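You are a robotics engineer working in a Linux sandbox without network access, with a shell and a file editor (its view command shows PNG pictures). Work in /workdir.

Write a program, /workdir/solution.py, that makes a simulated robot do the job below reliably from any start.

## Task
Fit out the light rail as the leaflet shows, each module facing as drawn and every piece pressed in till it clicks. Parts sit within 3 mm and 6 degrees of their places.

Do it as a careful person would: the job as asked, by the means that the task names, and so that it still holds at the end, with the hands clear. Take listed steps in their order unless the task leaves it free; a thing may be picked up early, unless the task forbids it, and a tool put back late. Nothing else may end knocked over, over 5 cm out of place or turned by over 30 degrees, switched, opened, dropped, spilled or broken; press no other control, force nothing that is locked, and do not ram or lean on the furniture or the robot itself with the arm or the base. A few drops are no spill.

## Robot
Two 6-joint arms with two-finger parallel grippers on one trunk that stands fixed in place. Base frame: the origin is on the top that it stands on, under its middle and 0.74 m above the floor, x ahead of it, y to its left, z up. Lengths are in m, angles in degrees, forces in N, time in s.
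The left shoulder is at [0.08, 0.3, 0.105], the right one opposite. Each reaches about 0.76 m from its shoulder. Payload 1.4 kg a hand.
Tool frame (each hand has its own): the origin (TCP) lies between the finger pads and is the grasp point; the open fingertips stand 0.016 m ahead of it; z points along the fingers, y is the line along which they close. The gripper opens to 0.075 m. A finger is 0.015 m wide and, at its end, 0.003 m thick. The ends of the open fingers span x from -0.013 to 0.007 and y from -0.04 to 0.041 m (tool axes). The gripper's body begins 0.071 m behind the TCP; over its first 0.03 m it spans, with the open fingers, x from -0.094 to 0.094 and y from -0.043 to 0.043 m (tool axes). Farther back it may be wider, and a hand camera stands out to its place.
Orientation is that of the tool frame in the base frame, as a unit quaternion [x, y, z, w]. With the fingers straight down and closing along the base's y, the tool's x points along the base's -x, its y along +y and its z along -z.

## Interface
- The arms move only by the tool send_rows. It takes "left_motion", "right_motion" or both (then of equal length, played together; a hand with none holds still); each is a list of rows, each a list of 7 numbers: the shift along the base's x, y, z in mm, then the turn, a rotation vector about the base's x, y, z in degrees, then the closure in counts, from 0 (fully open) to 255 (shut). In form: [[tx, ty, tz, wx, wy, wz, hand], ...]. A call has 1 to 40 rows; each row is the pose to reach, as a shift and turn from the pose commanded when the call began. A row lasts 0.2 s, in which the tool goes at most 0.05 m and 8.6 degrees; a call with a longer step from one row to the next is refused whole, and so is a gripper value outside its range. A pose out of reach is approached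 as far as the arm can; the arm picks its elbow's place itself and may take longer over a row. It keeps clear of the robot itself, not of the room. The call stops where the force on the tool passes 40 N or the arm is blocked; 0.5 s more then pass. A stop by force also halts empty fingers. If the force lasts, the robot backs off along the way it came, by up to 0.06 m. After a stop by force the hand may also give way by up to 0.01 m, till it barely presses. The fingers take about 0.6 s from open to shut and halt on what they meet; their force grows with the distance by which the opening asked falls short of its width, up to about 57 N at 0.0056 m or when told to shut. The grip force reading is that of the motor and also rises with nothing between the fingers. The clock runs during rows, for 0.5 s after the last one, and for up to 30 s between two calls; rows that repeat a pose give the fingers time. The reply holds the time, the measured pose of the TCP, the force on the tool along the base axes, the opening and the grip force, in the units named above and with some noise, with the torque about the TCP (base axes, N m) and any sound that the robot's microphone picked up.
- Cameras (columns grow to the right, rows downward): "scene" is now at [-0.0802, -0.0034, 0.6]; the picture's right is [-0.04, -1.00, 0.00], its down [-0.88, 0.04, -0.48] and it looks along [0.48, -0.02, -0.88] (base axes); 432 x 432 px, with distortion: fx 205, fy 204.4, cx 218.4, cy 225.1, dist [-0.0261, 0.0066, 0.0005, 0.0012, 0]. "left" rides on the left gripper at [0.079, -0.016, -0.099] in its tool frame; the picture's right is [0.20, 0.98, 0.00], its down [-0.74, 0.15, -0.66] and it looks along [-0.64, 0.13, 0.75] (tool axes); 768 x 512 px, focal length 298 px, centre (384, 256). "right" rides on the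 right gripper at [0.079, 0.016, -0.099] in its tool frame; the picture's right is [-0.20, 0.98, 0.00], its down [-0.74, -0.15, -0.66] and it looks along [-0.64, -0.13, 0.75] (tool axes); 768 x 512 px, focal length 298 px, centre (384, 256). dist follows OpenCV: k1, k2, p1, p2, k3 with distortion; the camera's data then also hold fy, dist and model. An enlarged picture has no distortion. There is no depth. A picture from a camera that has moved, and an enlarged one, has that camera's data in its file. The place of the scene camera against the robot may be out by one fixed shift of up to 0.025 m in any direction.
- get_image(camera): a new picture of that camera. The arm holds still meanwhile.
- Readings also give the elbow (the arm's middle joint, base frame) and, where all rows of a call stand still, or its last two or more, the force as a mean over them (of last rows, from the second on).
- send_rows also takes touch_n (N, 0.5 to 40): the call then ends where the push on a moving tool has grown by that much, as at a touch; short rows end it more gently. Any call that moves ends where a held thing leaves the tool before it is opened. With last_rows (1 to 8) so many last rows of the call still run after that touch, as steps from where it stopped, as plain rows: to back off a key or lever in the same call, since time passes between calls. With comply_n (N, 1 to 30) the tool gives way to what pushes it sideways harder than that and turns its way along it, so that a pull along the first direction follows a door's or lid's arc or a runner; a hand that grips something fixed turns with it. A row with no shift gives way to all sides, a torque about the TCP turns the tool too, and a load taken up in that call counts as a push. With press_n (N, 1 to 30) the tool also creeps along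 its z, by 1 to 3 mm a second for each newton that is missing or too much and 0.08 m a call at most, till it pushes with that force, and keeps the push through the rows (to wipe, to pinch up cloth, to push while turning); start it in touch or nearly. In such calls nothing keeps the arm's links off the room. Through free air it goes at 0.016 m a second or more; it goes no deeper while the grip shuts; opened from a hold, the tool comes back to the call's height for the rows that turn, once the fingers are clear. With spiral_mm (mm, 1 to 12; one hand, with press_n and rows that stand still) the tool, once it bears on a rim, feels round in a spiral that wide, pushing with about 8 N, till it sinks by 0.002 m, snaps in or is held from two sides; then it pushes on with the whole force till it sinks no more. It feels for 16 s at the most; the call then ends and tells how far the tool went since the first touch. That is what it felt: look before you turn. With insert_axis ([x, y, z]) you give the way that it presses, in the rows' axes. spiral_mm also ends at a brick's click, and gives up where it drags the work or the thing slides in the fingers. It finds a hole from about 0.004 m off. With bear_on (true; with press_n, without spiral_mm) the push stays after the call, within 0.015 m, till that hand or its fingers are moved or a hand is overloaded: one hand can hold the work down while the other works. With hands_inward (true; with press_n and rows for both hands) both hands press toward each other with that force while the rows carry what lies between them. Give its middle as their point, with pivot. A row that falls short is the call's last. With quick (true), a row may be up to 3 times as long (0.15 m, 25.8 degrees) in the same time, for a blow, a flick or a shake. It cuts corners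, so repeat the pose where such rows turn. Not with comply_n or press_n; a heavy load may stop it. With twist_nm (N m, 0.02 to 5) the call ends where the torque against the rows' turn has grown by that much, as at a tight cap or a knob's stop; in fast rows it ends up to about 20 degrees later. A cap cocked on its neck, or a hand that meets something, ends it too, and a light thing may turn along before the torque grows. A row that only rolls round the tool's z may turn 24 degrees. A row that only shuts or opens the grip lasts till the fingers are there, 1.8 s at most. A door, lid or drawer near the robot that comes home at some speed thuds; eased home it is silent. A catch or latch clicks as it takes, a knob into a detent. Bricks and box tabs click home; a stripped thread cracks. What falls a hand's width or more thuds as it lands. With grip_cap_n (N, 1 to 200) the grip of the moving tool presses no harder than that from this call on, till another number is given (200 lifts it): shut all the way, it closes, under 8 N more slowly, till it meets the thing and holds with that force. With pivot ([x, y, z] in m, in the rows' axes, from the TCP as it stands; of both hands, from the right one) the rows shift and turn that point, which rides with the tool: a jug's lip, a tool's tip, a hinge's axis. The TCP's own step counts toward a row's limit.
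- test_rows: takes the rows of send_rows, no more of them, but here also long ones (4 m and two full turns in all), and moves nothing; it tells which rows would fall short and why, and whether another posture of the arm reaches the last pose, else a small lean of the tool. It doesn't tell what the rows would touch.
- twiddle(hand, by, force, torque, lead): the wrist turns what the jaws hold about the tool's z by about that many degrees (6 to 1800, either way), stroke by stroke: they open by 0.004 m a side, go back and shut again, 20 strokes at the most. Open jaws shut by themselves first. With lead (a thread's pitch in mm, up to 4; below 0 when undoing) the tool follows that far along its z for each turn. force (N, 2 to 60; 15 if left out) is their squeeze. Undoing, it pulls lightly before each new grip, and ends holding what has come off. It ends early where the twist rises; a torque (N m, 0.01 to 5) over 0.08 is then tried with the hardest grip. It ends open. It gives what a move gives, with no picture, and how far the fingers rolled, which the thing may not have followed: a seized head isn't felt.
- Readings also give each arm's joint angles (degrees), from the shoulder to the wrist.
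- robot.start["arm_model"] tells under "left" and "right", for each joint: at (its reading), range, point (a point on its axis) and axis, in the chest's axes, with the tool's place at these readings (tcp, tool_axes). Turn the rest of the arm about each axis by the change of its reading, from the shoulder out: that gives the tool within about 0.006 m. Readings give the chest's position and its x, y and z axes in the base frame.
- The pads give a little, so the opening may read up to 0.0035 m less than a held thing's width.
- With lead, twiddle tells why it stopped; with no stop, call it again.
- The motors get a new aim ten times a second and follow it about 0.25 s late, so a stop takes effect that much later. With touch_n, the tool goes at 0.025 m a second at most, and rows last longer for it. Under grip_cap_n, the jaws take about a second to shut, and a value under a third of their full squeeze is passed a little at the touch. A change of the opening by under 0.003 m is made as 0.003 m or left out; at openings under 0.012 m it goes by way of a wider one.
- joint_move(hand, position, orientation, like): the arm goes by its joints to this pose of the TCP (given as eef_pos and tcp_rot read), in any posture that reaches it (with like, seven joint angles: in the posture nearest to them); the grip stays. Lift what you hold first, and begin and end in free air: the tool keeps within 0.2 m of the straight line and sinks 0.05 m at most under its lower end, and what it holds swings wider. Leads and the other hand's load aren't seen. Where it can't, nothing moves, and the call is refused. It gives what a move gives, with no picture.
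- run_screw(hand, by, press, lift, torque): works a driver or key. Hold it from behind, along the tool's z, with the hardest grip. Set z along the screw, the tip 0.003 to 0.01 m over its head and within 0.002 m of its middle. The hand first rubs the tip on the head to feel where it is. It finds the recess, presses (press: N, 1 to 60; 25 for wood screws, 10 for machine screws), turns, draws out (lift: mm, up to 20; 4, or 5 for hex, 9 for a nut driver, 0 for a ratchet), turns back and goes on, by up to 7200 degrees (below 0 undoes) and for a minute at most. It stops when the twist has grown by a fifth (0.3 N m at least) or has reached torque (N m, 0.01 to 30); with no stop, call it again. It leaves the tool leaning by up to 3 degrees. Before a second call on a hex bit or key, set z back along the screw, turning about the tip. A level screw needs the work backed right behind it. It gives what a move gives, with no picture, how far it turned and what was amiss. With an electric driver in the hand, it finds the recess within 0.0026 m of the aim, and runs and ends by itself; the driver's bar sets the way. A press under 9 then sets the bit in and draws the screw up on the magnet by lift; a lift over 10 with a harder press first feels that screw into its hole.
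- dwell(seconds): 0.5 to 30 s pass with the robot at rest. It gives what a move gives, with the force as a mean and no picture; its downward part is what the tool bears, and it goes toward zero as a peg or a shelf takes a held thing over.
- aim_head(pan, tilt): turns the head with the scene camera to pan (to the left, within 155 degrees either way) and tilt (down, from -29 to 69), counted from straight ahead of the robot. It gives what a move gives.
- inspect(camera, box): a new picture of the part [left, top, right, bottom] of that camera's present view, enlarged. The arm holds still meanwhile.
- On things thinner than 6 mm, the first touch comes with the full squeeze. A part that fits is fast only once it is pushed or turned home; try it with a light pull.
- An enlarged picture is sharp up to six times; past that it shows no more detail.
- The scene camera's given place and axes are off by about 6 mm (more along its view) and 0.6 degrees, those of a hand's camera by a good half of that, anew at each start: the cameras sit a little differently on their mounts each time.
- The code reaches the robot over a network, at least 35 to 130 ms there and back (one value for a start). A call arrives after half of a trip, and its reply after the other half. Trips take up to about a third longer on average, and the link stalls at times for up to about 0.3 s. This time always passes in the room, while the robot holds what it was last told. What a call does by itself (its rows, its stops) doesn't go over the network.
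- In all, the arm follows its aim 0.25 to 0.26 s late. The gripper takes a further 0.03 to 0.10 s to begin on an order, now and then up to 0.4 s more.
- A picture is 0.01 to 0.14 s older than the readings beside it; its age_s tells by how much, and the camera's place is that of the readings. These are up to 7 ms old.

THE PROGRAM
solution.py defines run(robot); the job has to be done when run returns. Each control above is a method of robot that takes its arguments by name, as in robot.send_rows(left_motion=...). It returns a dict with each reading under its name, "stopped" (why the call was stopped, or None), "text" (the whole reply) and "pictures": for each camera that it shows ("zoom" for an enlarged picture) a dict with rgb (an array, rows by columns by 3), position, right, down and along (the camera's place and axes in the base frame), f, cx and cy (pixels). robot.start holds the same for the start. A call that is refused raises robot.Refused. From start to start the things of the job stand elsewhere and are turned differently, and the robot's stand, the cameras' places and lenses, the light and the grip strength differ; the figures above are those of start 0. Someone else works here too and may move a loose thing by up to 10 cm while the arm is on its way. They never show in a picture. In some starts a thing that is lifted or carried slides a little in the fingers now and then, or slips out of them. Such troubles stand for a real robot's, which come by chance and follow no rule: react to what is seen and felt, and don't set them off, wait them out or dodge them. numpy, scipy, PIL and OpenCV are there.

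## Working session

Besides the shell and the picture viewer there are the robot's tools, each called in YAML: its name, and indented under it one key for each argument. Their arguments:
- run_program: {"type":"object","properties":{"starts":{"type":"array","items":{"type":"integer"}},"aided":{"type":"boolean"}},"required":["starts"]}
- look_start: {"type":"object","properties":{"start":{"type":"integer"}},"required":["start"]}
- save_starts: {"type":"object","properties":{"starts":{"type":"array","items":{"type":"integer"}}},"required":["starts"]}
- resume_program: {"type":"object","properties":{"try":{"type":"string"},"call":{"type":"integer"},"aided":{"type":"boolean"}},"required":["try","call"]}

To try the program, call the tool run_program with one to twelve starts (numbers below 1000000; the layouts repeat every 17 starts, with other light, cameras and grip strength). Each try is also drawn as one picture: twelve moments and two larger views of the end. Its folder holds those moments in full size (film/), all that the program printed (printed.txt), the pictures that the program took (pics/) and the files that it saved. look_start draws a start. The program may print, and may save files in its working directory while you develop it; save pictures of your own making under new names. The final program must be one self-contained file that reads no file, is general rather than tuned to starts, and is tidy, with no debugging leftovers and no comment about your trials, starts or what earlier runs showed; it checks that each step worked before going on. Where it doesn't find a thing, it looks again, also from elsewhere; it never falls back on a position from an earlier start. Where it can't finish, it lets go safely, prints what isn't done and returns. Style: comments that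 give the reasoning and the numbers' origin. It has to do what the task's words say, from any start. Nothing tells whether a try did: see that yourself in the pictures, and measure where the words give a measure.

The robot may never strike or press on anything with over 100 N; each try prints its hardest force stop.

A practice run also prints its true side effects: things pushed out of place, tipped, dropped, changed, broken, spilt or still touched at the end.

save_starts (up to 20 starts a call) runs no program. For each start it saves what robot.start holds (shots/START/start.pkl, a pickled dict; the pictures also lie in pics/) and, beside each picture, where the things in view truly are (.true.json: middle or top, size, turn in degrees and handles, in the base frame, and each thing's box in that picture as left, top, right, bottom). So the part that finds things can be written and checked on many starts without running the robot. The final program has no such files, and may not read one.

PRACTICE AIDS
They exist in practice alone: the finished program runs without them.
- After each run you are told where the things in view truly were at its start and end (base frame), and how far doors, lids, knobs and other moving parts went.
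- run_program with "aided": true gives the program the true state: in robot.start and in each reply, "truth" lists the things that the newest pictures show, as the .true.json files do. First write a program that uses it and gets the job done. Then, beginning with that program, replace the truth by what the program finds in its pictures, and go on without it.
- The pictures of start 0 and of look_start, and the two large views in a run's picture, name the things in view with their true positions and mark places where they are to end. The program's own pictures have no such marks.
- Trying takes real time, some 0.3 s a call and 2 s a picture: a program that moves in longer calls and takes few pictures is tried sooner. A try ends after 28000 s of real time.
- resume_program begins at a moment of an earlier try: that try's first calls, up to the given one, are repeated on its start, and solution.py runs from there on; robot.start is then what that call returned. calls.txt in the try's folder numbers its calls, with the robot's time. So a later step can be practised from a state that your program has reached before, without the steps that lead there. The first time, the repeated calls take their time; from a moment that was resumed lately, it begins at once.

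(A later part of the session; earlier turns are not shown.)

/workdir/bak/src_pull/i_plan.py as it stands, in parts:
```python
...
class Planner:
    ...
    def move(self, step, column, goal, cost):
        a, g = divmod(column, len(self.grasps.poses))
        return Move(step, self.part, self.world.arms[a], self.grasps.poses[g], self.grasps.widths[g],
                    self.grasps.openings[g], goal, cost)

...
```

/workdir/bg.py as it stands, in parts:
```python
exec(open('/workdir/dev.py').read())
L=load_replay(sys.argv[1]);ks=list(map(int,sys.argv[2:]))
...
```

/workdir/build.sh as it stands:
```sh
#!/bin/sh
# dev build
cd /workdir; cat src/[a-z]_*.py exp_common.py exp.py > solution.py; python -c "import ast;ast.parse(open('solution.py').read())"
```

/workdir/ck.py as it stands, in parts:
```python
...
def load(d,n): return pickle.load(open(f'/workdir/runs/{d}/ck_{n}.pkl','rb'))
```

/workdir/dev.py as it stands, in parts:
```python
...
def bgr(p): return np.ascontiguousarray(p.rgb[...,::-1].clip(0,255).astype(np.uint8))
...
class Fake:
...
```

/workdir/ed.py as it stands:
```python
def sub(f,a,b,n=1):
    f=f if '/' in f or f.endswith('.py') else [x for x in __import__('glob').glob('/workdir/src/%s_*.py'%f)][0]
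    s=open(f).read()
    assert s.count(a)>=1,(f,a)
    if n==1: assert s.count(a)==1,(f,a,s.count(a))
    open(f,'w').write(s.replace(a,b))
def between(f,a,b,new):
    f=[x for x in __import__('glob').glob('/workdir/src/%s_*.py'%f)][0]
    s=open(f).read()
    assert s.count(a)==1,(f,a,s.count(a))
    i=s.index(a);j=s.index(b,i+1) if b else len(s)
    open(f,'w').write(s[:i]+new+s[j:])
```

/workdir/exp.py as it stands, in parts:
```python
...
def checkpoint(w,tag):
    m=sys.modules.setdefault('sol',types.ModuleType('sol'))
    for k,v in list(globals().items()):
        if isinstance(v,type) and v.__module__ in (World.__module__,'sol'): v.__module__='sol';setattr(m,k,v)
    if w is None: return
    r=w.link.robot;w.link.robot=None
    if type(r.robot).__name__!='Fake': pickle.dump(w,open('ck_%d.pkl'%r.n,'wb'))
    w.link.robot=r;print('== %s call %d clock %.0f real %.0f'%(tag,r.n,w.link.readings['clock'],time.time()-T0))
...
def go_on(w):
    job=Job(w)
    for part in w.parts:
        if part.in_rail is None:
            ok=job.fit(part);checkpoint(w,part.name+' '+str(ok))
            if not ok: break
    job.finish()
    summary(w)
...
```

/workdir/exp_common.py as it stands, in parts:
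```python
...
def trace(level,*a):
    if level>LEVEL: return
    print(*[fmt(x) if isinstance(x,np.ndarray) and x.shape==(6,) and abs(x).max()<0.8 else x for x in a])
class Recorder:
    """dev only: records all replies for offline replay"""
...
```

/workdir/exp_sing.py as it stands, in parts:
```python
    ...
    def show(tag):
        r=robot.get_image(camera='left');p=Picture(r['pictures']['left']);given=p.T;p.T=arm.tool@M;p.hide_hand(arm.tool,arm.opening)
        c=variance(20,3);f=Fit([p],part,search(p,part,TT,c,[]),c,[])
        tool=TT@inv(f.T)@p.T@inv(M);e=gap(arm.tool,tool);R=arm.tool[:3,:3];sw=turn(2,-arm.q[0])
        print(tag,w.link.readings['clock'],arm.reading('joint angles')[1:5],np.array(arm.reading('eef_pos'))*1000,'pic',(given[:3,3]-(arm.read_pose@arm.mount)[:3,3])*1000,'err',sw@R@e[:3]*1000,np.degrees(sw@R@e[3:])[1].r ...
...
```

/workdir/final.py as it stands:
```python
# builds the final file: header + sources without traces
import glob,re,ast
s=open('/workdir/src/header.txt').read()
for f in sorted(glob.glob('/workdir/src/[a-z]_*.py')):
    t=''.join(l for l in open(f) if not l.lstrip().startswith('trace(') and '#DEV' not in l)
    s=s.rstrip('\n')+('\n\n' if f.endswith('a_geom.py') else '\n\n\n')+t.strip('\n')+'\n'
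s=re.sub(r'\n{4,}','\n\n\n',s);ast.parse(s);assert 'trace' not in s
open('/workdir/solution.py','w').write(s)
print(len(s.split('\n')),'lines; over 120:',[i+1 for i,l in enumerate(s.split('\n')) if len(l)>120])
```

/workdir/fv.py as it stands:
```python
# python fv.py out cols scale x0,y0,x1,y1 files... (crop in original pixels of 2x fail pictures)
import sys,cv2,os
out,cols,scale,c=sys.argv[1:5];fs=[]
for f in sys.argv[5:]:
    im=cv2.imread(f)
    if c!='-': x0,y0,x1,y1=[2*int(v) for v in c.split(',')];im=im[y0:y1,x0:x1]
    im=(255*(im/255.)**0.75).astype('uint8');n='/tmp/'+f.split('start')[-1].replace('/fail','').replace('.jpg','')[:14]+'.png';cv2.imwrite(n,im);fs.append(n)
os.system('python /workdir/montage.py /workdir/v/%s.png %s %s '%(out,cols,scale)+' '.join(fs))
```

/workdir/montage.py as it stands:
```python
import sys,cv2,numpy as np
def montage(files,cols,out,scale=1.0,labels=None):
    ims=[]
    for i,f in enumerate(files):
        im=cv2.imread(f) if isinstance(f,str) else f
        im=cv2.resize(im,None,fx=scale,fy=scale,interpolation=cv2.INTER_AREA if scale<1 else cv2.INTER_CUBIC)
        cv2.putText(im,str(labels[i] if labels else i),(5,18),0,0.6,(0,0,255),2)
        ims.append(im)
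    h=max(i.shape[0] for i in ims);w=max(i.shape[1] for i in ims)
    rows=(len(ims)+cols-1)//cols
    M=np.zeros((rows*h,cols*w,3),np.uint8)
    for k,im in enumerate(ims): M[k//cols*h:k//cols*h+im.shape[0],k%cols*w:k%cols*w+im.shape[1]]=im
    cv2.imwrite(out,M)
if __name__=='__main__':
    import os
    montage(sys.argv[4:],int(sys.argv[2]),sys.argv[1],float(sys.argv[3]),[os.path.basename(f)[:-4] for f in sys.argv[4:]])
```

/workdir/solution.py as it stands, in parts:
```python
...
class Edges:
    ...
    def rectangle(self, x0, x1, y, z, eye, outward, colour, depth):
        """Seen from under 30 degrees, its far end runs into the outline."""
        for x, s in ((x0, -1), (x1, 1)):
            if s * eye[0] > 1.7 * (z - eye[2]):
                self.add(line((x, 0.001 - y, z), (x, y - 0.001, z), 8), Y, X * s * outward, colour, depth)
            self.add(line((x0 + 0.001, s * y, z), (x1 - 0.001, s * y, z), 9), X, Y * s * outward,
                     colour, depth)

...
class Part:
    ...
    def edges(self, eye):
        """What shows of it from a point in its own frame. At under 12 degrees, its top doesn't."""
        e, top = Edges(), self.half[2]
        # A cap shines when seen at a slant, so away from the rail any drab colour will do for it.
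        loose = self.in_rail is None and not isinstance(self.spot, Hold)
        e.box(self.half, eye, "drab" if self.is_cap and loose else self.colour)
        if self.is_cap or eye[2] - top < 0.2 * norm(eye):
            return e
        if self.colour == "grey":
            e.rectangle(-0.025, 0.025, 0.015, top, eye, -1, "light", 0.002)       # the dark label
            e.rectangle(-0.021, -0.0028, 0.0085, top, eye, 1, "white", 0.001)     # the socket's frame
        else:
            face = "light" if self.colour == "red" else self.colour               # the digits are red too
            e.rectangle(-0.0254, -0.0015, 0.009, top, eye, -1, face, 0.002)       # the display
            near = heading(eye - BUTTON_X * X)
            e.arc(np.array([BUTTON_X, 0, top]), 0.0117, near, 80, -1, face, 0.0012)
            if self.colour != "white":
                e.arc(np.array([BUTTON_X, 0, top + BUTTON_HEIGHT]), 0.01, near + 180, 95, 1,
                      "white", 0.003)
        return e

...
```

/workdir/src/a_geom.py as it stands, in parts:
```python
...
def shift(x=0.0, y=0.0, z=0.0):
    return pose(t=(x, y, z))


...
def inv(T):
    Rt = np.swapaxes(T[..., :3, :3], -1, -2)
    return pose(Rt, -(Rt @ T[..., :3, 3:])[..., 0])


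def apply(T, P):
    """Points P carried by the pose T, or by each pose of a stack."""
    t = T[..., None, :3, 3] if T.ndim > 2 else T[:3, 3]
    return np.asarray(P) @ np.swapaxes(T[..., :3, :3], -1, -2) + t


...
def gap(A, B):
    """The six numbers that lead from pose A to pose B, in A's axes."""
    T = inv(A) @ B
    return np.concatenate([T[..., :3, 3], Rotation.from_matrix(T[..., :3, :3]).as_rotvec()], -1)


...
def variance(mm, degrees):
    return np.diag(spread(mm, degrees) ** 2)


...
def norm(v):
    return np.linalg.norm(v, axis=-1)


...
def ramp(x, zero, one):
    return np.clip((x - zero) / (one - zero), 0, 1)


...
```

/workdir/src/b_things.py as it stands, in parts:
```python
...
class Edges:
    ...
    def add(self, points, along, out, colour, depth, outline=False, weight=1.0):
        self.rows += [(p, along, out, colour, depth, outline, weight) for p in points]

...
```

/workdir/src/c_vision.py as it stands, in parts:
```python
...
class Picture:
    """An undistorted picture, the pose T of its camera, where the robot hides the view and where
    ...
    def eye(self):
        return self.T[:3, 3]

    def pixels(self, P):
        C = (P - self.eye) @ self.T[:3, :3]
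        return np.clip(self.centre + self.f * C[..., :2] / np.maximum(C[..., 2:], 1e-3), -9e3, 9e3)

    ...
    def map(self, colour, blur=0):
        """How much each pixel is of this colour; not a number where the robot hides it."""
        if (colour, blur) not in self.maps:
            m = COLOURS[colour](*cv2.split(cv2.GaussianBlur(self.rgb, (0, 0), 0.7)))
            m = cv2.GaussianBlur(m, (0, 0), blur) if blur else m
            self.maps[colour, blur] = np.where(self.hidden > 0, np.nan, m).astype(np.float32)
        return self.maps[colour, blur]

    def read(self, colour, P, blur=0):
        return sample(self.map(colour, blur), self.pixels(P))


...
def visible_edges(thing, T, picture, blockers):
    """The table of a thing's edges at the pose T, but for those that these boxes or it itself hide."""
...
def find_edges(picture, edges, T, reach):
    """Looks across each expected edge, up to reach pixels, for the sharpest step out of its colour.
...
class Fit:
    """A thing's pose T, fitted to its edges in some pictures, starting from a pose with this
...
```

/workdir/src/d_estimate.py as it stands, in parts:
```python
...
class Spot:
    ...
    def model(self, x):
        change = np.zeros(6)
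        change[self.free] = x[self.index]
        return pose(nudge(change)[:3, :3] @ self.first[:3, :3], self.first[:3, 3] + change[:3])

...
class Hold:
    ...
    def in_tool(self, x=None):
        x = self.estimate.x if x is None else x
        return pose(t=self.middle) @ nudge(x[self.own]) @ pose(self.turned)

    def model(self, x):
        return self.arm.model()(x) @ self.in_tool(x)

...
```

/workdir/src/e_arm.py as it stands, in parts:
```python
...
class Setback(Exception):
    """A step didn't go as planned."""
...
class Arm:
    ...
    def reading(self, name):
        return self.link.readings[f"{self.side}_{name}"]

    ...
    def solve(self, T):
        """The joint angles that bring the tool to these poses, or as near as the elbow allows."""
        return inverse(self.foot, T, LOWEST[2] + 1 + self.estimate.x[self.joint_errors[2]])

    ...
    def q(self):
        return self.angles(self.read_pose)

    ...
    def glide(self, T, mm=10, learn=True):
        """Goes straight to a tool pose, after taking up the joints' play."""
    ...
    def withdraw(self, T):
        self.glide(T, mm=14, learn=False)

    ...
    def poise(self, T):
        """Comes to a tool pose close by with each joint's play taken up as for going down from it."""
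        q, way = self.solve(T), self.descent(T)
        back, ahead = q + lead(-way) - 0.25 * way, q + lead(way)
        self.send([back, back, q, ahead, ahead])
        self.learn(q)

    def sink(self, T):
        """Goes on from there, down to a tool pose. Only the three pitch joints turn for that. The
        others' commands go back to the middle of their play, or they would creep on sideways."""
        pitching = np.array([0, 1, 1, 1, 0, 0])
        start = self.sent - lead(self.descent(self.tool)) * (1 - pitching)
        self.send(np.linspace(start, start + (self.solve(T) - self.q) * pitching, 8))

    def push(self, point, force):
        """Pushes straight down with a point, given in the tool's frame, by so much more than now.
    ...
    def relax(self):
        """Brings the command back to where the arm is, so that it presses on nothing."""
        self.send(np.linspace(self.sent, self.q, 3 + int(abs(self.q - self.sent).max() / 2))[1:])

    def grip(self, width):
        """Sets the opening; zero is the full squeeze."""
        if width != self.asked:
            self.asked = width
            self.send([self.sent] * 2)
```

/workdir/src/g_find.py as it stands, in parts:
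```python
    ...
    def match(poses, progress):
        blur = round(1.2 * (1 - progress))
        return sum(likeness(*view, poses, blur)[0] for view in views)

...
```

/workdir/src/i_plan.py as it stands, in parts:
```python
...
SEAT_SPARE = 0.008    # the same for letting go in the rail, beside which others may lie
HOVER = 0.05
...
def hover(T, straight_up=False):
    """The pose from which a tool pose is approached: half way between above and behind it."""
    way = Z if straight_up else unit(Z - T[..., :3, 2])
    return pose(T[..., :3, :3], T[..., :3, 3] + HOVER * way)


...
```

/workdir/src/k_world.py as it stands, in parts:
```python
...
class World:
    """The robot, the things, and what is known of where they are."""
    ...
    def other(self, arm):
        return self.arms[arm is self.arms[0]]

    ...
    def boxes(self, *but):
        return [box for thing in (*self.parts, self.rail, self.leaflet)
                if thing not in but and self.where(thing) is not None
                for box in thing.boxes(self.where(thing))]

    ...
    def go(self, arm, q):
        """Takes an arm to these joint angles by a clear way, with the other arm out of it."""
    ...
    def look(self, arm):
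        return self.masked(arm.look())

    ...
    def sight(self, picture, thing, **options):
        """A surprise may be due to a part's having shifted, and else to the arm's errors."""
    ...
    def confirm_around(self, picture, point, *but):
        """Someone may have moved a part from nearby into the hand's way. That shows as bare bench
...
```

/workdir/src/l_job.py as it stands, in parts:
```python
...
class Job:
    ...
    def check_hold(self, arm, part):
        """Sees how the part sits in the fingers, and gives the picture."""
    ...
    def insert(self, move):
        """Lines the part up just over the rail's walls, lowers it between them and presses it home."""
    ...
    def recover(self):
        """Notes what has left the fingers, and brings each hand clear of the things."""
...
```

```bash
cd /workdir && cat > ins.py <<'EOF'
# statistics of insertions from the logs
import glob,re,sys,numpy as np
rows=[]
for d in sorted(sum([glob.glob('/workdir/runs/%s*/log.txt'%a) for a in sys.argv[1:]],[])):
    L=open(d).read().split('\n');i=0;misses=[];press=[];snap=False;name=''
    for l in L+['PLAN']:
        if l.startswith(('PLAN','HELD','==')):
            if press or snap: rows.append((d.split('/')[-2],name,misses[:n0],press,snap,misses[n0:]))
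            misses=[];press=[];snap=False;n0=None
            m=re.match(r'PLAN (\w+)',l)
            if m: name=m.group(1)
        if l.startswith('miss'): misses.append([float(v) for v in re.findall(r'-?\d+\.\d+',l)])
        if l.startswith('press'):
            press.append([float(v) for v in re.findall(r'-?\d+\.\d+',l)])
        if 'snap' in l and 'heard' in l: snap=True
        if not press and not snap: n0=len(misses)
print(len(rows))
for cap in (0,1):
    R=[r for r in rows if (r[1] in('first','second'))==cap and len(r[2])>1]
    n=np.array([len(r[3]) for r in R if r[4]]);print('cap',cap,len(R),'pushes',np.bincount(n))
    x=np.array([r[2][-1][:3] for r in R]);p=np.array([r[2][-2][:3] for r in R])
    print(' |x| at entry pct',np.percentile(abs(x[:,0]),[50,75,90,95,99,100]).round(2),'drift',np.percentile(abs(x[:,0]-p[:,0]),[50,75,90,95,99,100]).round(2),'z',np.percentile(x[:,2],[0,5,50,95,100]).round(1))
    for r in R:
        if not r[4] or len(r[3])>5 or abs(r[2][-1][0])>1.15: print('  ',r[0],r[1],'before',r[2][-2][:3],'entry',r[2][-1][:3],'pushes',len(r[3]),'F',r[3][-1][2] if r[3] else 0,'snap',r[4],r[5])
EOF
python ins.py 03 04
```

```text
321
cap 0 245 pushes [  0   0  11 156  62  15   1]
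 |x| at entry pct [0.37 0.66 0.91 1.14 1.36 1.61] drift [0.29 0.55 0.91 1.15 1.35 1.6 ] z [4.6 5.  6.  6.6 7. ]
   030_start54 green before [-0.47, -0.61, 12.44] entry [-1.25, -0.0, 6.03] pushes 4 F 19.3 snap True []
   030_start60 red before [-0.74, -0.63, 11.17] entry [-1.24, -0.15, 6.56] pushes 5 F 21.0 snap True []
   034_start77 green before [-0.87, -0.66, 11.06] entry [-1.45, 0.14, 5.66] pushes 4 F 20.1 snap True []
   035_start69 purple before [0.05, 0.3, 11.9] entry [1.25, 0.07, 6.16] pushes 5 F 22.5 snap True []
   037_start70 feed before [1.26, -0.53, 9.18] entry [1.21, 0.09, 6.65] pushes 4 F 16.8 snap True []
   038_start88 green before [-0.1, -0.78, 10.99] entry [-1.38, 0.06, 5.77] pushes 4 F 20.2 snap True []
   038_start91 feed before [-0.41, -0.24, 10.85] entry [-1.29, 0.01, 5.12] pushes 4 F 18.8 snap True []
   038_start91 white before [-0.11, -0.02, 10.89] entry [-1.33, -0.0, 5.86] pushes 4 F 13.2 snap True []
   039_start92 yellow before [0.38, -0.58, 10.13] entry [-1.22, -0.13, 5.82] pushes 5 F 20.8 snap True []
   042_start108 green before [0.36, 0.51, 10.65] entry [1.61, 0.06, 4.87] pushes 5 F 23.3 snap True []
   042_start116 red before [-0.3, 0.34, 10.16] entry [-0.5, 0.06, 5.15] pushes 6 F 20.8 snap True []
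   043_start121 red before [0.35, -0.55, 9.46] entry [1.17, 0.01, 6.28] pushes 3 F 13.6 snap True []
   044_start130 white before [-0.12, -0.79, 12.14] entry [1.19, -0.02, 4.58] pushes 4 F 19.1 snap True []
cap 1 76 pushes [ 0  0  8 38 24  5]
 |x| at entry pct [0.3  0.5  0.79 0.92 1.41 1.53] drift [0.2  0.5  0.76 0.95 1.61 1.93] z [3.7 4.4 5.5 6.2 6.5]
   035_start69 second before [0.88, -0.85, 13.64] entry [1.37, 0.09, 4.44] pushes 4 F 19.2 snap True []
   043_start120 second before [-0.14, 0.36, 12.44] entry [1.36, 0.26, 5.11] pushes 3 F 13.8 snap True []
   044_start127 first before [-0.4, 0.5, 12.29] entry [1.53, -0.79, 4.96] pushes 7 F 28.7 snap False [[-3.78, -0.21, 0.77, 0.18, 0.99, -0.0]]
```

```bash
cd /workdir && cp -r src bak/src_r044 && cat > /tmp/e8.py <<'EOF'
import sys; sys.path.insert(0,'/workdir')
from ed import *
between('l','''    def insert(self, move):''','''    def recover(self):''','''    def insert(self, move):
        """Brings the part into its slot, presses it till it snaps in, and lets go."""
        world, arm, part = self.world, move.arm, move.part
        seat = inv(world.rail.spot.T) @ move.goal
        world.go(arm, arm.solve(self.above(part, seat, HOVER)))
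        picture = self.check_hold(arm, part)
        if not world.sight(picture, world.rail, frame=part.seat()):
            raise Setback("the rail isn't seen")
        world.confirm_around(picture, move.goal[:3, 3])
        for _ in range(3):
            arm.glide(self.above(part, seat, 0.036))
            if norm(self.miss(part, seat)[:2]) < 0.002:
                break
        world.link.clicked = False
        self.enter(part, seat)
        # The catches give at 12 to 25 N. The force grows slowly, to 32 N at the most, so that the
        # part snaps in with no more than it needs. The jolt of that may stop the arm.
        with contextlib.suppress(Setback):
            for _ in range(7):
                if not world.link.clicked:
                    arm.push(part.spot.in_tool()[:3, 3], 4)
                    trace(1, "press", world.link.clicked, arm.reading("ft_force"), gap(world.rail.spot.T @ seat, part.spot.T))
        arm.relax()
        if not world.link.clicked:
            raise Setback("it didn't snap in")
        arm.grip(move.width + SEAT_SPARE)
        part.spot, part.in_rail = None, seat
        arm.withdraw(hover(arm.tool, True))

    def enter(self, part, seat):
        """Lines the part up just over the walls, which are 9 mm high, and sets it on its slot's
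        catches. From 1.5 mm off along the rail it would stand on a divider instead, so if the arm
        strays on the way down, the part is lifted again and aimed to the other side."""
        arm, aim = part.spot.arm, seat
        for allowed in (0.001, 0.0011, 0.0012, 0.0013):
            arm.glide(self.above(part, aim, 0.013))
            for tolerance in np.linspace(0.0007, 0.0013, 7):
                arm.poise(self.above(part, aim, 0.0115))
                off = self.miss(part, aim)
                if max(abs(off[:2]) + part.half[1::-1] * abs(off[5])) < tolerance:       # at its corners
                    break
            arm.sink(self.above(part, aim, 0.0035))
            arm.push(part.spot.in_tool()[:3, 3], 4)
            off = self.miss(part, seat)
            trace(1, "entry", off, gap(seat, aim))
            if self.world.link.clicked or (off[2] < 0.0078 and abs(off[0]) < allowed):
                return
            arm.relax()
            aim = seat @ shift(np.clip(gap(seat, aim)[0] - 0.7 * off[0], -0.002, 0.002))
        raise Setback("it didn't enter its slot")

    def above(self, part, seat, height):
        """The tool's pose with which a held part is so high over a pose in the rail."""
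        return shift(z=height) @ self.world.rail.spot.T @ seat @ inv(part.spot.in_tool())

    def miss(self, part, seat):
        """Looks how far a held part is from a pose in the rail. Close by, little of the rail may show."""
        self.world.sight(self.check_hold(part.spot.arm, part), self.world.rail, frame=part.seat())
        off = gap(self.world.rail.spot.T @ seat, part.spot.T)
        trace(1, "miss", off)
        return off

''')
between('l','''        for tolerance in (0.0013, 0.0015''','''        arm.grip(0)
        trace(1, "grip"''','''        for tolerance in (0.0013, 0.0015, 0.002, 0.0025, 0.003, 0.003):
            world.sight(world.look(arm), part)
            miss = (arm.tool - part.spot.T @ move.grasp)[:3, 3]
            trace(1, "take", miss * 1000)
            # A stretched arm is less exact, and its slanted fingers have more of the part to hold.
            if norm(miss * [0.6, 0.6, 1]) < tolerance + 0.002 * ramp(arm.q[2], 60, 30):
                break
            arm.poise(part.spot.T @ move.grasp)
        else:
            raise Setback("the fingers don't get round it")
''')
EOF
python /tmp/e8.py && python final.py && ./build.sh; ls runs/044_start128/*.jpg; python fv.py red_hold1 2 0.6 200,130,560,420 runs/043_start122/fail_147_red.jpg runs/044_start128/fail_204_red.jpg
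```

```text
2332 lines; over 120: []
runs/044_start128/fail_204_red.jpg
```

View /workdir/v/red_hold1.png

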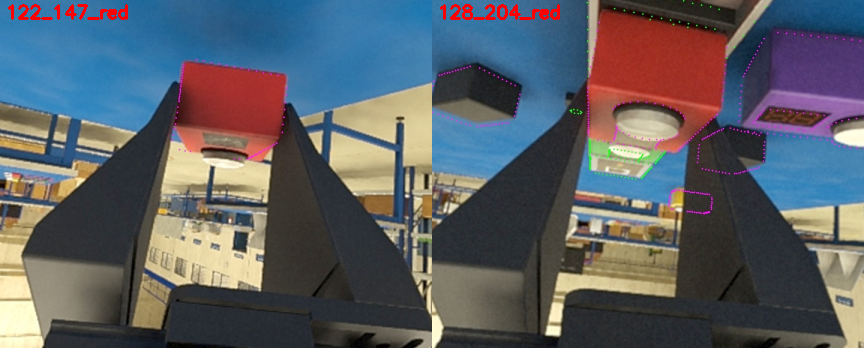

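```bash
cd /workdir && cat dev.py | head -60; cat > /tmp/t2.py <<'EOF'
exec(open('/workdir/dev.py').read())
def pic(d,call):
    f=open(f'/workdir/runs/{d}/replay.pkl','rb');n=-1
    while True:
        name,a,r=pickle.load(f);n+='refused' not in r
        if n==call:
            p=dict(list(r['pictures'].values())[0]);p['rgb']=cv2.imdecode(p['rgb'],1);return Picture(p)
ims=[]
for d,c in (('043_start122',147),('044_start128',204)):
    p=pic(d,c);m=p.map('red')
    crop=np.s_[130:300,310:460]
    a=p.rgb[crop][...,::-1].clip(0,255).astype(np.uint8);b=np.repeat((m[crop]*255).astype(np.uint8)[...,None],3,2)
    ims.append(np.hstack([a,b]))
    for y in range(185,265,8): print(y,[p.rgb[y-1:y+2,x-1:x+2].mean((0,1)).round().astype(int).tolist() for x in (345,360,415,425)])
cv2.imwrite('/workdir/v/red_hold2.png',cv2.resize(np.hstack(ims),None,fx=2,fy=2,interpolation=cv2.INTER_NEAREST))
EOF
OMP_NUM_THREADS=1 python /tmp/t2.py
```

```text
# offline helpers
import glob,pickle,sys,time,json,os
from montage import montage
for _f in sorted(glob.glob(os.environ.get('SRC','/workdir/src')+'/[a-z]_*.py')): exec(compile(open(_f).read(),_f,'exec'))
np.set_printoptions(precision=4,suppress=True,linewidth=170)
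def bgr(p): return np.ascontiguousarray(p.rgb[...,::-1].clip(0,255).astype(np.uint8))
def draw(im,p,thing,T,blockers=[],col=(0,255,0),r=1):
    e=visible_edges(thing,T,p,blockers)
    for u in p.pixels(apply(T,e['at'])): cv2.circle(im,tuple(u.round().astype(int).tolist()),r,col,-1)
    return im
exec(open('/workdir/exp_common.py').read())
def _fmt(x): return '[%s | %s]'%(' '.join('%.2f'%v for v in x[:3]*1000),' '.join('%.2f'%v for v in np.degrees(x[3:])))

def load_replay(d):
    out=[]
    with open(d+'/replay.pkl','rb') as f:
        while True:
            try: out.append(pickle.load(f))
            except Exception: break
    return out
def decoded(r):
    r=dict(r)
    if isinstance(r.get('pictures'),dict): r['pictures']={k:{**v,'rgb':cv2.imdecode(v['rgb'],1)} for k,v in r['pictures'].items()}
    return r
class Diverged(BaseException): pass
class Fake:
    fake=1
    class Refused(Exception): pass
    def __init__(s,d,stop=None): s.log=load_replay(d);s.start=decoded(s.log[0][2]);s.k=0;s.stop=stop
    def __getattr__(s,name):
        def f(**a):
            s.k+=1
            if s.k>=len(s.log) or s.log[s.k][0]!=name or s.k==s.stop: raise Diverged('call %d %s'%(s.k,name))
            if 'refused' in s.log[s.k][2]: raise s.Refused(s.log[s.k][2]['refused'])
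            return decoded(s.log[s.k][2])
        return f

import re
def truth(k):
    """start truth of layout k (dict name -> list of things)"""
    return pickle.load(open('/workdir/truths.pkl','rb'))[k%17]

def survey_data(k,hands=True):
    """replays the recorded survey of layout k: world, head tiles, hand pictures"""
    d=glob.glob(f'/workdir/runs/0[12][90]_start{k+17}')[0]
    w=World(Fake(d));H=[]
    for a in w.arms: a.send(a.steps([[a.q[0],-8,68,85,0,0],[50*SIDE[a.side],-8,68,85,0,0]]))
    P=[w.masked(p) for p in w.head.sweep()]
    def views():
        for a in w.arms:
            s=SIDE[a.side]
            for sw,ro in ((90,90),(45,90),(0,90),(-45,90),(-45,0),(0,0),(45,0),(45,-90),(0,-90),(50,0)):
                a.send(a.steps([[sw*s,-8,68,85,0,ro*s]]))
                if sw!=50: yield a,w.masked(a.look(),a)
    return w,P,views()

def true_world(k,seed=0):
    """a world filled from the truth of layout k"""
    w,P,V=survey_data(k);R,L,bench,_=pickle.load(open('/workdir/lay.pkl','rb'))[k]
    tr=truth(k);tl=[t for t in tr if 'leaf' in t['name']]
185 [[22, 91, 148], [149, 29, 26], [38, 88, 136], [35, 87, 137]]
193 [[31, 96, 153], [142, 27, 24], [149, 29, 26], [149, 29, 28]]
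201 [[13, 21, 32], [128, 26, 22], [146, 28, 25], [149, 28, 26]]
209 [[19, 23, 30], [102, 23, 21], [145, 28, 26], [151, 29, 26]]
217 [[25, 23, 29], [85, 21, 20], [139, 27, 25], [145, 28, 26]]
225 [[40, 27, 29], [80, 21, 20], [133, 28, 26], [135, 27, 25]]
233 [[56, 21, 22], [79, 23, 19], [126, 27, 25], [125, 26, 24]]
241 [[61, 106, 156], [173, 79, 59], [126, 36, 31], [112, 26, 23]]
249 [[219, 205, 160], [214, 89, 67], [172, 70, 52], [144, 55, 41]]
257 [[221, 202, 141], [229, 176, 125], [220, 83, 62], [195, 166, 120]]
185 [[146, 29, 20], [145, 29, 20], [139, 28, 20], [142, 29, 22]]
193 [[146, 30, 22], [148, 31, 23], [141, 28, 21], [145, 31, 22]]
201 [[163, 36, 26], [147, 29, 20], [141, 30, 23], [142, 28, 21]]
209 [[171, 64, 44], [172, 56, 41], [139, 30, 23], [142, 29, 22]]
217 [[142, 70, 51], [37, 14, 11], [175, 64, 50], [179, 55, 43]]
225 [[135, 78, 59], [122, 107, 85], [138, 46, 34], [148, 41, 30]]
233 [[148, 86, 65], [170, 160, 128], [121, 45, 34], [121, 38, 28]]
241 [[178, 92, 67], [161, 145, 108], [107, 43, 33], [37, 26, 21]]
249 [[133, 153, 86], [151, 128, 94], [37, 28, 30], [36, 28, 22]]
257 [[136, 192, 108], [250, 239, 200], [34, 30, 30], [37, 29, 24]]
```

View /workdir/v/red_hold2.png

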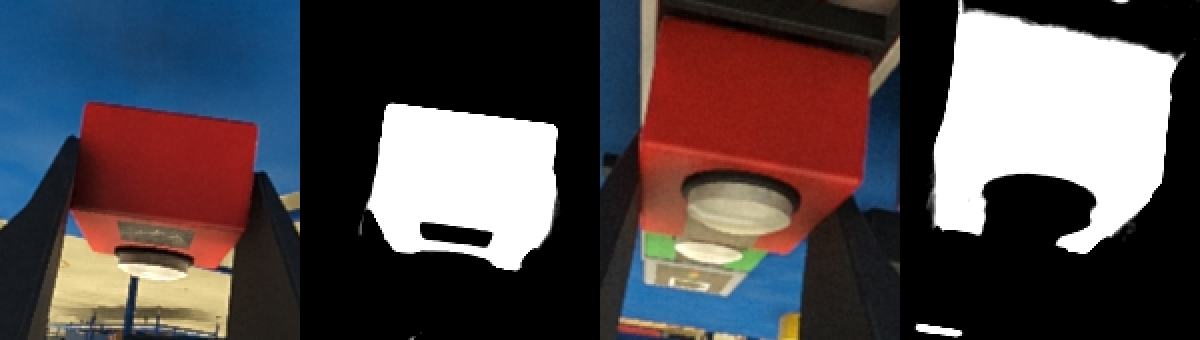

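```bash
cd /workdir && cat > dbg_hold.py <<'EOF'
# python dbg_hold.py RUN CKPT CALL out : found (green) / missed (blue) edges of the held part at that call, as first expected
exec(open('/workdir/dev.py').read());exec(open('/workdir/exp.py').read())
LEVEL=int(os.environ.get('L',0));OUT=sys.stdout;T0=time.time();checkpoint(None,'')
ims=[]
def one(d,ck,call):
    d='/workdir/runs/'+d;fake=Fake(d,call+1);old=World.sight
    def s(self,picture,thing,**o):
        if fake.k==call and thing in self.parts:
            picture.T=picture.model(self.estimate.x)
            fit=Fit([picture],thing,thing.spot.T,variance(1,1),self.boxes(thing));T=fit.T
            e=visible_edges(thing,T,picture,self.boxes(thing));uv,ac,inv_,found=find_edges(picture,e,T,1.5)
            print(fit.share,fit.count,[(c,o,int((inv_&k).sum()),int((found&k).sum())) for c in set(e['colour']) for o in (0,1) for k in [(e['colour']==c)&(e['outline']==o)] if k.any()])
            k=5;im=bgr(picture).copy();im[picture.hidden>0]=im[picture.hidden>0]//2+np.uint8([0,40,40]);im=cv2.resize(im,None,fx=k,fy=k,interpolation=cv2.INTER_CUBIC)
            P=picture.pixels(apply(T,e['at']))
            for u,i,f in zip(P,inv_,found): cv2.circle(im,tuple(((u+.5)*k-.5).round().astype(int).tolist()),3,(0,255,0) if f else (255,200,0) if i else (128,128,128),-1)
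            c=(P.mean(0)*k).astype(int);ims.append(im[c[1]-320:c[1]+320,c[0]-320:c[0]+320])
        return old(self,picture,thing,**o)
    World.sight=s
    w=pickle.load(open(f'{d}/ck_{ck}.pkl','rb'));w.link.robot=Recorder(fake);w.link.robot.n=ck;fake.k=ck
    try: go_on(w)
    except Diverged as e: print(e)
    World.sight=old
for a in sys.argv[2:]:
    d,call=a.split(':');call=int(call);ck=max(c for c in [int(f.split('_')[-1][:-4]) for f in glob.glob(f'/workdir/runs/{d}/ck_*')] if c<call);one(d,ck,call)
cv2.imwrite('/workdir/v/%s.png'%sys.argv[1],np.hstack(ims))
EOF
SRC=/workdir/bak/src_r044 OMP_NUM_THREADS=1 python dbg_hold.py red_hold3 043_start122:147 044_start128:204 2>&1 | tail -12
```

```text
0.6 21 [(np.str_('red'), 1, 34, 22)]
  unseen red module 147
  @call 147
Setback: it isn't seen in the fingers
call 148 send_rows
  @call 178
Setback: the fingers don't get round it
0.5652173913043478 39 [(np.str_('light'), 0, 28, 13), (np.str_('red'), 1, 26, 19), (np.str_('white'), 0, 14, 14)]
  unseen red module 204
  @call 204
Setback: it isn't seen in the fingers
call 205 send_rows
```

View /workdir/v/red_hold3.png

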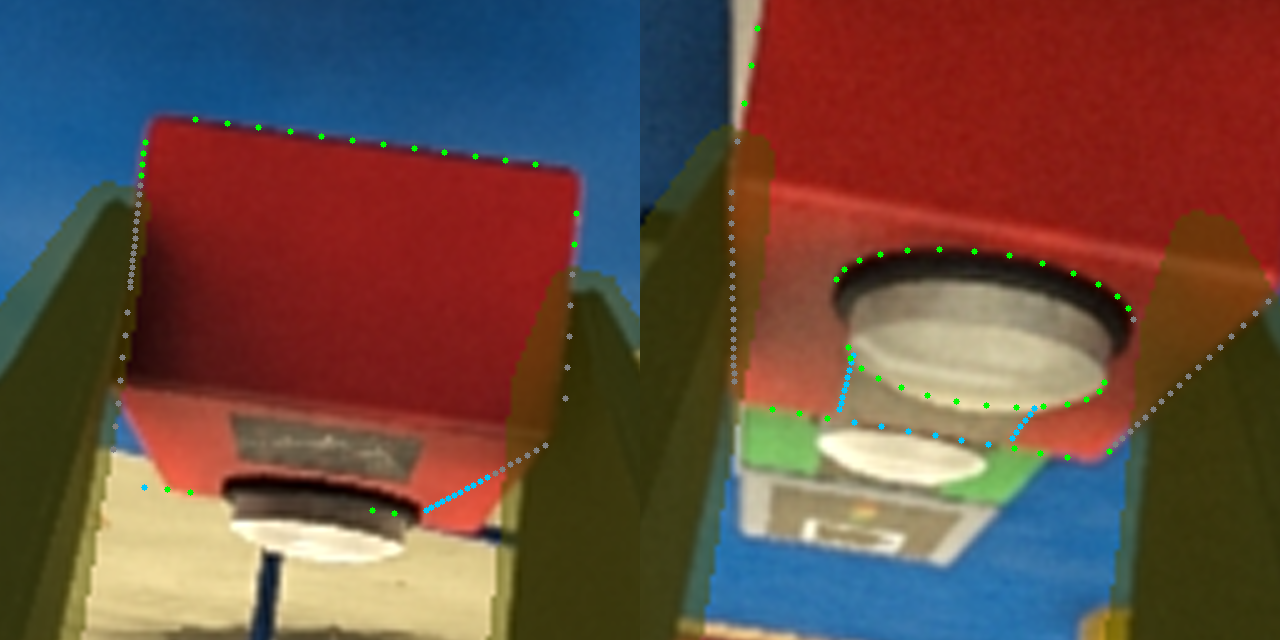

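```bash
cd /workdir && cat > /tmp/t3.py <<'EOF'
exec(open('/workdir/dev.py').read());exec(open('/workdir/exp.py').read())
LEVEL=0;OUT=sys.stdout;T0=time.time();checkpoint(None,'')
import io,contextlib
rows=[]
def one(d):
    cks=sorted(int(f.split('_')[-1][:-4]) for f in glob.glob(d+'/ck_*'));ck=cks[2]
    fake=Fake(d,cks[3]);old=World.sight
    def s(self,picture,thing,**o):
        r=old(self,picture,thing,**o)
        if getattr(thing,'colour',0)=='red' and thing.spot:
            T=thing.spot.T;eye=apply(inv(T),picture.eye);el=(eye[2]-thing.half[2])/norm(eye)
            e=visible_edges(thing,T,picture,self.boxes(thing));k=e['colour']=='light'
            if k.any():
                disp=k&(e['at'][:,0]<0);a=find_edges(picture,e,T,1.5);e['colour'][k]='red';b=find_edges(picture,e,T,1.5)
                rows.append((el,isinstance(thing.spot,Hold),(a[2]&disp).sum(),(a[3]&disp).sum(),(b[3]&disp).sum(),(a[2]&k&~disp).sum(),(a[3]&k&~disp).sum(),(b[3]&k&~disp).sum()))
        return r
    World.sight=s
    w=pickle.load(open(f'{d}/ck_{ck}.pkl','rb'));w.link.robot=Recorder(fake);w.link.robot.n=ck;fake.k=ck
    try:
        with contextlib.redirect_stdout(io.StringIO()): go_on(w)
    except Diverged as e: pass
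    World.sight=old
for d in sorted(glob.glob('/workdir/runs/04[34]_*')): one(d)
R=np.array(rows,float);sys.stdout=OUT
for lo,hi in ((0.2,0.3),(0.3,0.4),(0.4,0.5),(0.5,0.6),(0.6,0.7),(0.7,0.8),(0.8,1.1)):
    k=(R[:,0]>=lo)&(R[:,0]<hi);print(lo,k.sum(),'display n,light,red',R[k,2:5].sum(0),'button',R[k,5:].sum(0))
EOF
SRC=/workdir/bak/src_r044 OMP_NUM_THREADS=1 timeout 560 python /tmp/t3.py 2>&1 | tail -9
```

```text
0.2 17 display n,light,red [265.  45. 244.] button [224. 224. 203.]
0.3 7 display n,light,red [128.  47. 114.] button [98. 98. 85.]
0.4 4 display n,light,red [95. 55. 82.] button [56. 56. 46.]
0.5 16 display n,light,red [495. 448. 374.] button [215. 215. 200.]
0.6 20 display n,light,red [654. 640. 559.] button [276. 276. 269.]
0.7 67 display n,light,red [2278. 2256. 1772.] button [896. 896. 872.]
0.8 28 display n,light,red [952. 952. 596.] button [361. 361. 352.]
```

```bash
cd /workdir && cat > /tmp/e9.py <<'EOF'
import sys; sys.path.insert(0,'/workdir')
from ed import *
sub('b','''            face = "light" if self.colour == "red" else self.colour               # the digits are red too
            e.rectangle(-0.0254, -0.0015, 0.009, top, eye, -1, face, 0.002)       # the display
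''','''            # The display's digits are red too, but from under 30 degrees glare hides them and its darkness.
            face = "light" if self.colour == "red" else self.colour
            e.rectangle(-0.0254, -0.0015, 0.009, top, eye, -1, face if steepness > 0.5 else self.colour, 0.002)
''')
sub('b','''        if self.is_cap or eye[2] - top < 0.2 * norm(eye):
''','''        steepness = (eye[2] - top) / norm(eye)
        if self.is_cap or steepness < 0.2:
''')
EOF
python /tmp/e9.py && python final.py && ./build.sh
# dev hack: refuse the first three entries of every insertion, to see how repeatable the drift is
python - <<'EOF'
s=open('/workdir/solution.py').read()
s=s.replace("for allowed in (0.001, 0.0011, 0.0012, 0.0013):","for allowed in (0, 0, 0, 0.001, 0.0011, 0.0012):")
open('/workdir/solution.py','w').write(s)
EOF
echo /workdir/runs/044_start127/ck_334.pkl > resume.txt
```

```text
2334 lines; over 120: []
```

resume_program:
  try: "044_start127"
  call: 334
  aided: true

```text
start 127: the program ran to its end; ended at 818 s after 204 calls; force stops 0; side effects: none; picture: runs/045_start127/film.png
truly, at the start (base frame, m): feed module middle [0.175, 0.062, 0.013], turned -19.0 degrees; green light module middle [0.382, 0.015, 0.016], turned -122.0 degrees; red light module middle [0.46, 0.418, 0.016], turned -138.0 degrees; white light module middle [0.438, 0.225, 0.016], turned 101.0 degrees; yellow light module middle [0.675, 0.348, 0.016], turned 93.0 degrees; purple light module middle [0.284, 0.317, 0.016], turned -77.0 degrees; end cap middle [0.544, 0.288, 0.011], turned 117.0 degrees; end cap middle [0.565, 0.2, 0.011], turned 90.0 degrees; light rail leaflet middle [0.634, -0.018, 0.133], turned -138.0 degrees
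truly, at the end (base frame, m): feed module middle [0.488, 0.368, 0.021], turned -135.0 degrees; green light module middle [0.444, 0.324, 0.024], turned -135.0 degrees; red light module middle [0.4, 0.28, 0.024], turned -135.0 degrees; white light module middle [0.357, 0.236, 0.024], turned -135.0 degrees; yellow light module middle [0.313, 0.193, 0.024], turned -135.0 degrees; purple light module middle [0.269, 0.149, 0.024], turned -135.0 degrees; end cap middle [0.238, 0.117, 0.023], turned -135.0 degrees; end cap middle [0.519, 0.399, 0.023], turned -135.0 degrees
DONE {} real 212
```

```bash
cd /workdir && rm resume.txt; grep -E "^(miss|entry|press|==|\[)" runs/045_start127/log.txt | cut -c1-140
```

```text
miss [1.23 -0.21 34.09 | -0.96 -0.09 -0.14]
miss [-1.50 0.76 13.54 | 0.14 0.44 -0.26]
miss [-0.70 1.61 13.87 | 0.47 0.16 0.33]
miss [0.32 0.44 10.46 | 0.12 -0.04 -0.12]
miss [1.88 -0.77 4.98 | 0.01 -0.14 -0.03]
entry [1.88 -0.77 4.98 | 0.01 -0.14 -0.03] [0.00 0.00 0.00 | 0.00 0.00 0.00]
miss [0.52 -0.08 13.42 | 0.22 0.17 -0.32]
miss [-1.30 -0.17 5.08 | -0.02 -0.13 -0.27]
entry [-1.30 -0.17 5.08 | -0.02 -0.13 -0.27] [-1.32 -0.00 0.00 | 0.00 0.00 0.00]
miss [-0.19 0.23 9.57 | 0.04 0.00 -0.02]
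miss [-0.61 -0.16 4.30 | -0.12 -0.09 0.06]
entry [-0.61 -0.16 4.30 | -0.12 -0.09 0.06] [-0.41 -0.00 0.00 | 0.00 0.00 0.00]
miss [0.16 -0.03 8.07 | -0.06 -0.26 0.02]
miss [-0.06 -0.13 4.88 | 0.02 -0.01 0.05]
entry [-0.06 -0.13 4.88 | 0.02 -0.01 0.05] [0.02 0.00 0.00 | 0.00 0.00 0.00]
press False [2.8, -0.3, 10.6] [-0.46 -0.66 2.87 | 0.03 -0.01 0.05]
press False [0.3, 1.3, 11.5] [0.13 -0.35 1.47 | 0.13 -0.05 0.04]
['heard: snap']
press True [-0.1, -0.5, 14.7] [0.20 -0.80 -3.53 | -0.26 -0.38 0.09]
== first end cap True call 434 clock 651 real 109
miss [1.55 -0.04 36.55 | -0.02 -0.41 -0.21]
miss [-0.83 0.78 11.47 | -0.16 0.20 -0.15]
miss [-0.64 0.11 11.25 | 0.22 0.04 -0.01]
miss [-0.76 0.47 4.25 | 0.07 0.11 -0.03]
entry [-0.76 0.47 4.25 | 0.07 0.11 -0.03] [0.00 0.00 0.00 | 0.00 0.00 0.00]
miss [0.89 -0.74 9.85 | -0.24 -0.18 0.00]
miss [0.87 0.05 12.11 | -0.13 -0.31 0.19]
miss [-0.57 -1.31 11.31 | -0.01 0.21 -0.02]
miss [0.28 -0.32 10.06 | -0.25 -0.22 -0.21]
miss [0.68 0.52 4.31 | 0.12 -0.12 -0.30]
entry [0.68 0.52 4.31 | 0.12 -0.12 -0.30] [0.53 0.00 0.00 | 0.00 0.00 0.00]
miss [0.48 0.15 10.44 | -0.06 -0.07 0.14]
miss [0.40 0.51 4.43 | -0.01 -0.19 0.10]
entry [0.40 0.51 4.43 | -0.01 -0.19 0.10] [0.06 0.00 0.00 | 0.00 0.00 0.00]
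miss [0.12 -1.36 9.84 | -0.32 0.04 0.07]
miss [-0.59 -0.37 10.27 | -0.14 -0.25 0.20]
miss [-0.61 0.63 3.22 | -0.29 -0.30 0.21]
entry [-0.61 0.63 3.22 | -0.29 -0.30 0.21] [-0.22 -0.00 0.00 | 0.00 0.00 0.00]
press False [-2.1, -0.8, 9.1] [-0.65 0.44 2.72 | -0.39 -0.52 0.33]
press False [-0.3, -1.1, 12.0] [0.28 0.31 2.32 | -0.38 -0.51 0.22]
press False [-1.8, 0.0, 14.6] [0.45 0.07 0.90 | -0.37 -0.78 0.23]
press False [-0.8, 0.8, 18.2] [1.03 0.19 0.30 | -0.42 -0.88 0.12]
['heard: snap']
press True [-0.9, 0.4, 20.4] [2.20 -0.24 -4.18 | -0.51 -1.09 -0.02]
== second end cap True call 536 clock 809 real 210
```

```bash
cd /workdir && python - <<'EOF'
from ed import *
sub('l','gap(seat, aim)[0] - 0.7 * off[0]','gap(seat, aim)[0] - 0.4 * off[0]')
sub('l','the part is lifted again and aimed to the other side."""','the part is lifted again and aimed a little to the other side."""')
EOF
python final.py && ./build.sh && cat > chk.py <<'EOF'
# python chk.py 044 ... : checks the last true poses in aided runs against the ideal row
import pickle,sys,glob,numpy as np
ORDER=['feed','green','red','white','yellow','purple']
for d in sorted(sum([glob.glob('/workdir/runs/%s*'%a) for a in sys.argv[1:]],[])):
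    f=open(d+'/replay.pkl','rb');last={};caps=[];F=0;snaps=0;other=set()
    while True:
        try: name,a,r=pickle.load(f)
        except EOFError: break
        for t in r.get('truth',[]):
            if t['name'].startswith('end'): caps.append(t)
            else: last[t['name'].split()[0]]=t
        for l in r.get('text','').split('\n'):
            if 'heard' in l:
                if 'snap' in l: snaps+=1
                else: other.add(l[:40])
    P=np.array([last[k]['centre'] for k in ORDER]);mid=P[:,:2].mean(0);u=P[5,:2]-P[0,:2];u/=np.linalg.norm(u);yaw=np.degrees(np.arctan2(u[1],u[0]))
    worst=[0,0]
    def note(t,x,z,mod):
        e=np.linalg.norm(np.r_[mid+x*u,z]-t['centre'])*1000;a=abs((t['yaw']-yaw+mod/2)%mod-mod/2)
        worst[0]=max(worst[0],e);worst[1]=max(worst[1],a,t.get('tilt',0))
    for i,k in enumerate(ORDER): note(last[k],(i-2.5)*0.062,0.0205 if i==0 else 0.024,360)
    for x in (-0.199,0.199):
        near=[t for t in caps if np.linalg.norm(mid+x*u-t['centre'][:2])<0.02]
        note(near[-1],x,0.023,180) if near else worst.__setitem__(0,99)
    print(d[-12:],'ok ' if worst[0]<2.5 and worst[1]<4 and snaps==8 else 'BAD','mm %.1f deg %.0f snaps'%tuple(worst),snaps,other or '')
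EOF
python chk.py 042 043 044
```

```text
2334 lines; over 120: []
042_start104 ok  mm 1.0 deg 0 snaps 8 
042_start106 ok  mm 0.6 deg 0 snaps 8 
042_start108 ok  mm 0.5 deg 0 snaps 8 
042_start114 ok  mm 0.6 deg 0 snaps 8 
042_start116 ok  mm 0.5 deg 1 snaps 8 
042_start117 ok  mm 0.9 deg 0 snaps 8 
043_start119 ok  mm 1.1 deg 1 snaps 8 
043_start120 ok  mm 1.3 deg 1 snaps 8 
043_start121 ok  mm 0.5 deg 1 snaps 8 
043_start122 ok  mm 0.9 deg 0 snaps 8 
043_start123 BAD mm 2.0 deg 7 snaps 8 
043_start124 ok  mm 1.1 deg 0 snaps 8 
044_start125 ok  mm 0.5 deg 1 snaps 8 
044_start126 ok  mm 1.0 deg 1 snaps 8 
044_start127 BAD mm 5.0 deg 27 snaps 7 
044_start128 ok  mm 1.2 deg 0 snaps 8 
044_start129 ok  mm 0.5 deg 1 snaps 8 
044_start130 ok  mm 1.0 deg 0 snaps 8 
```

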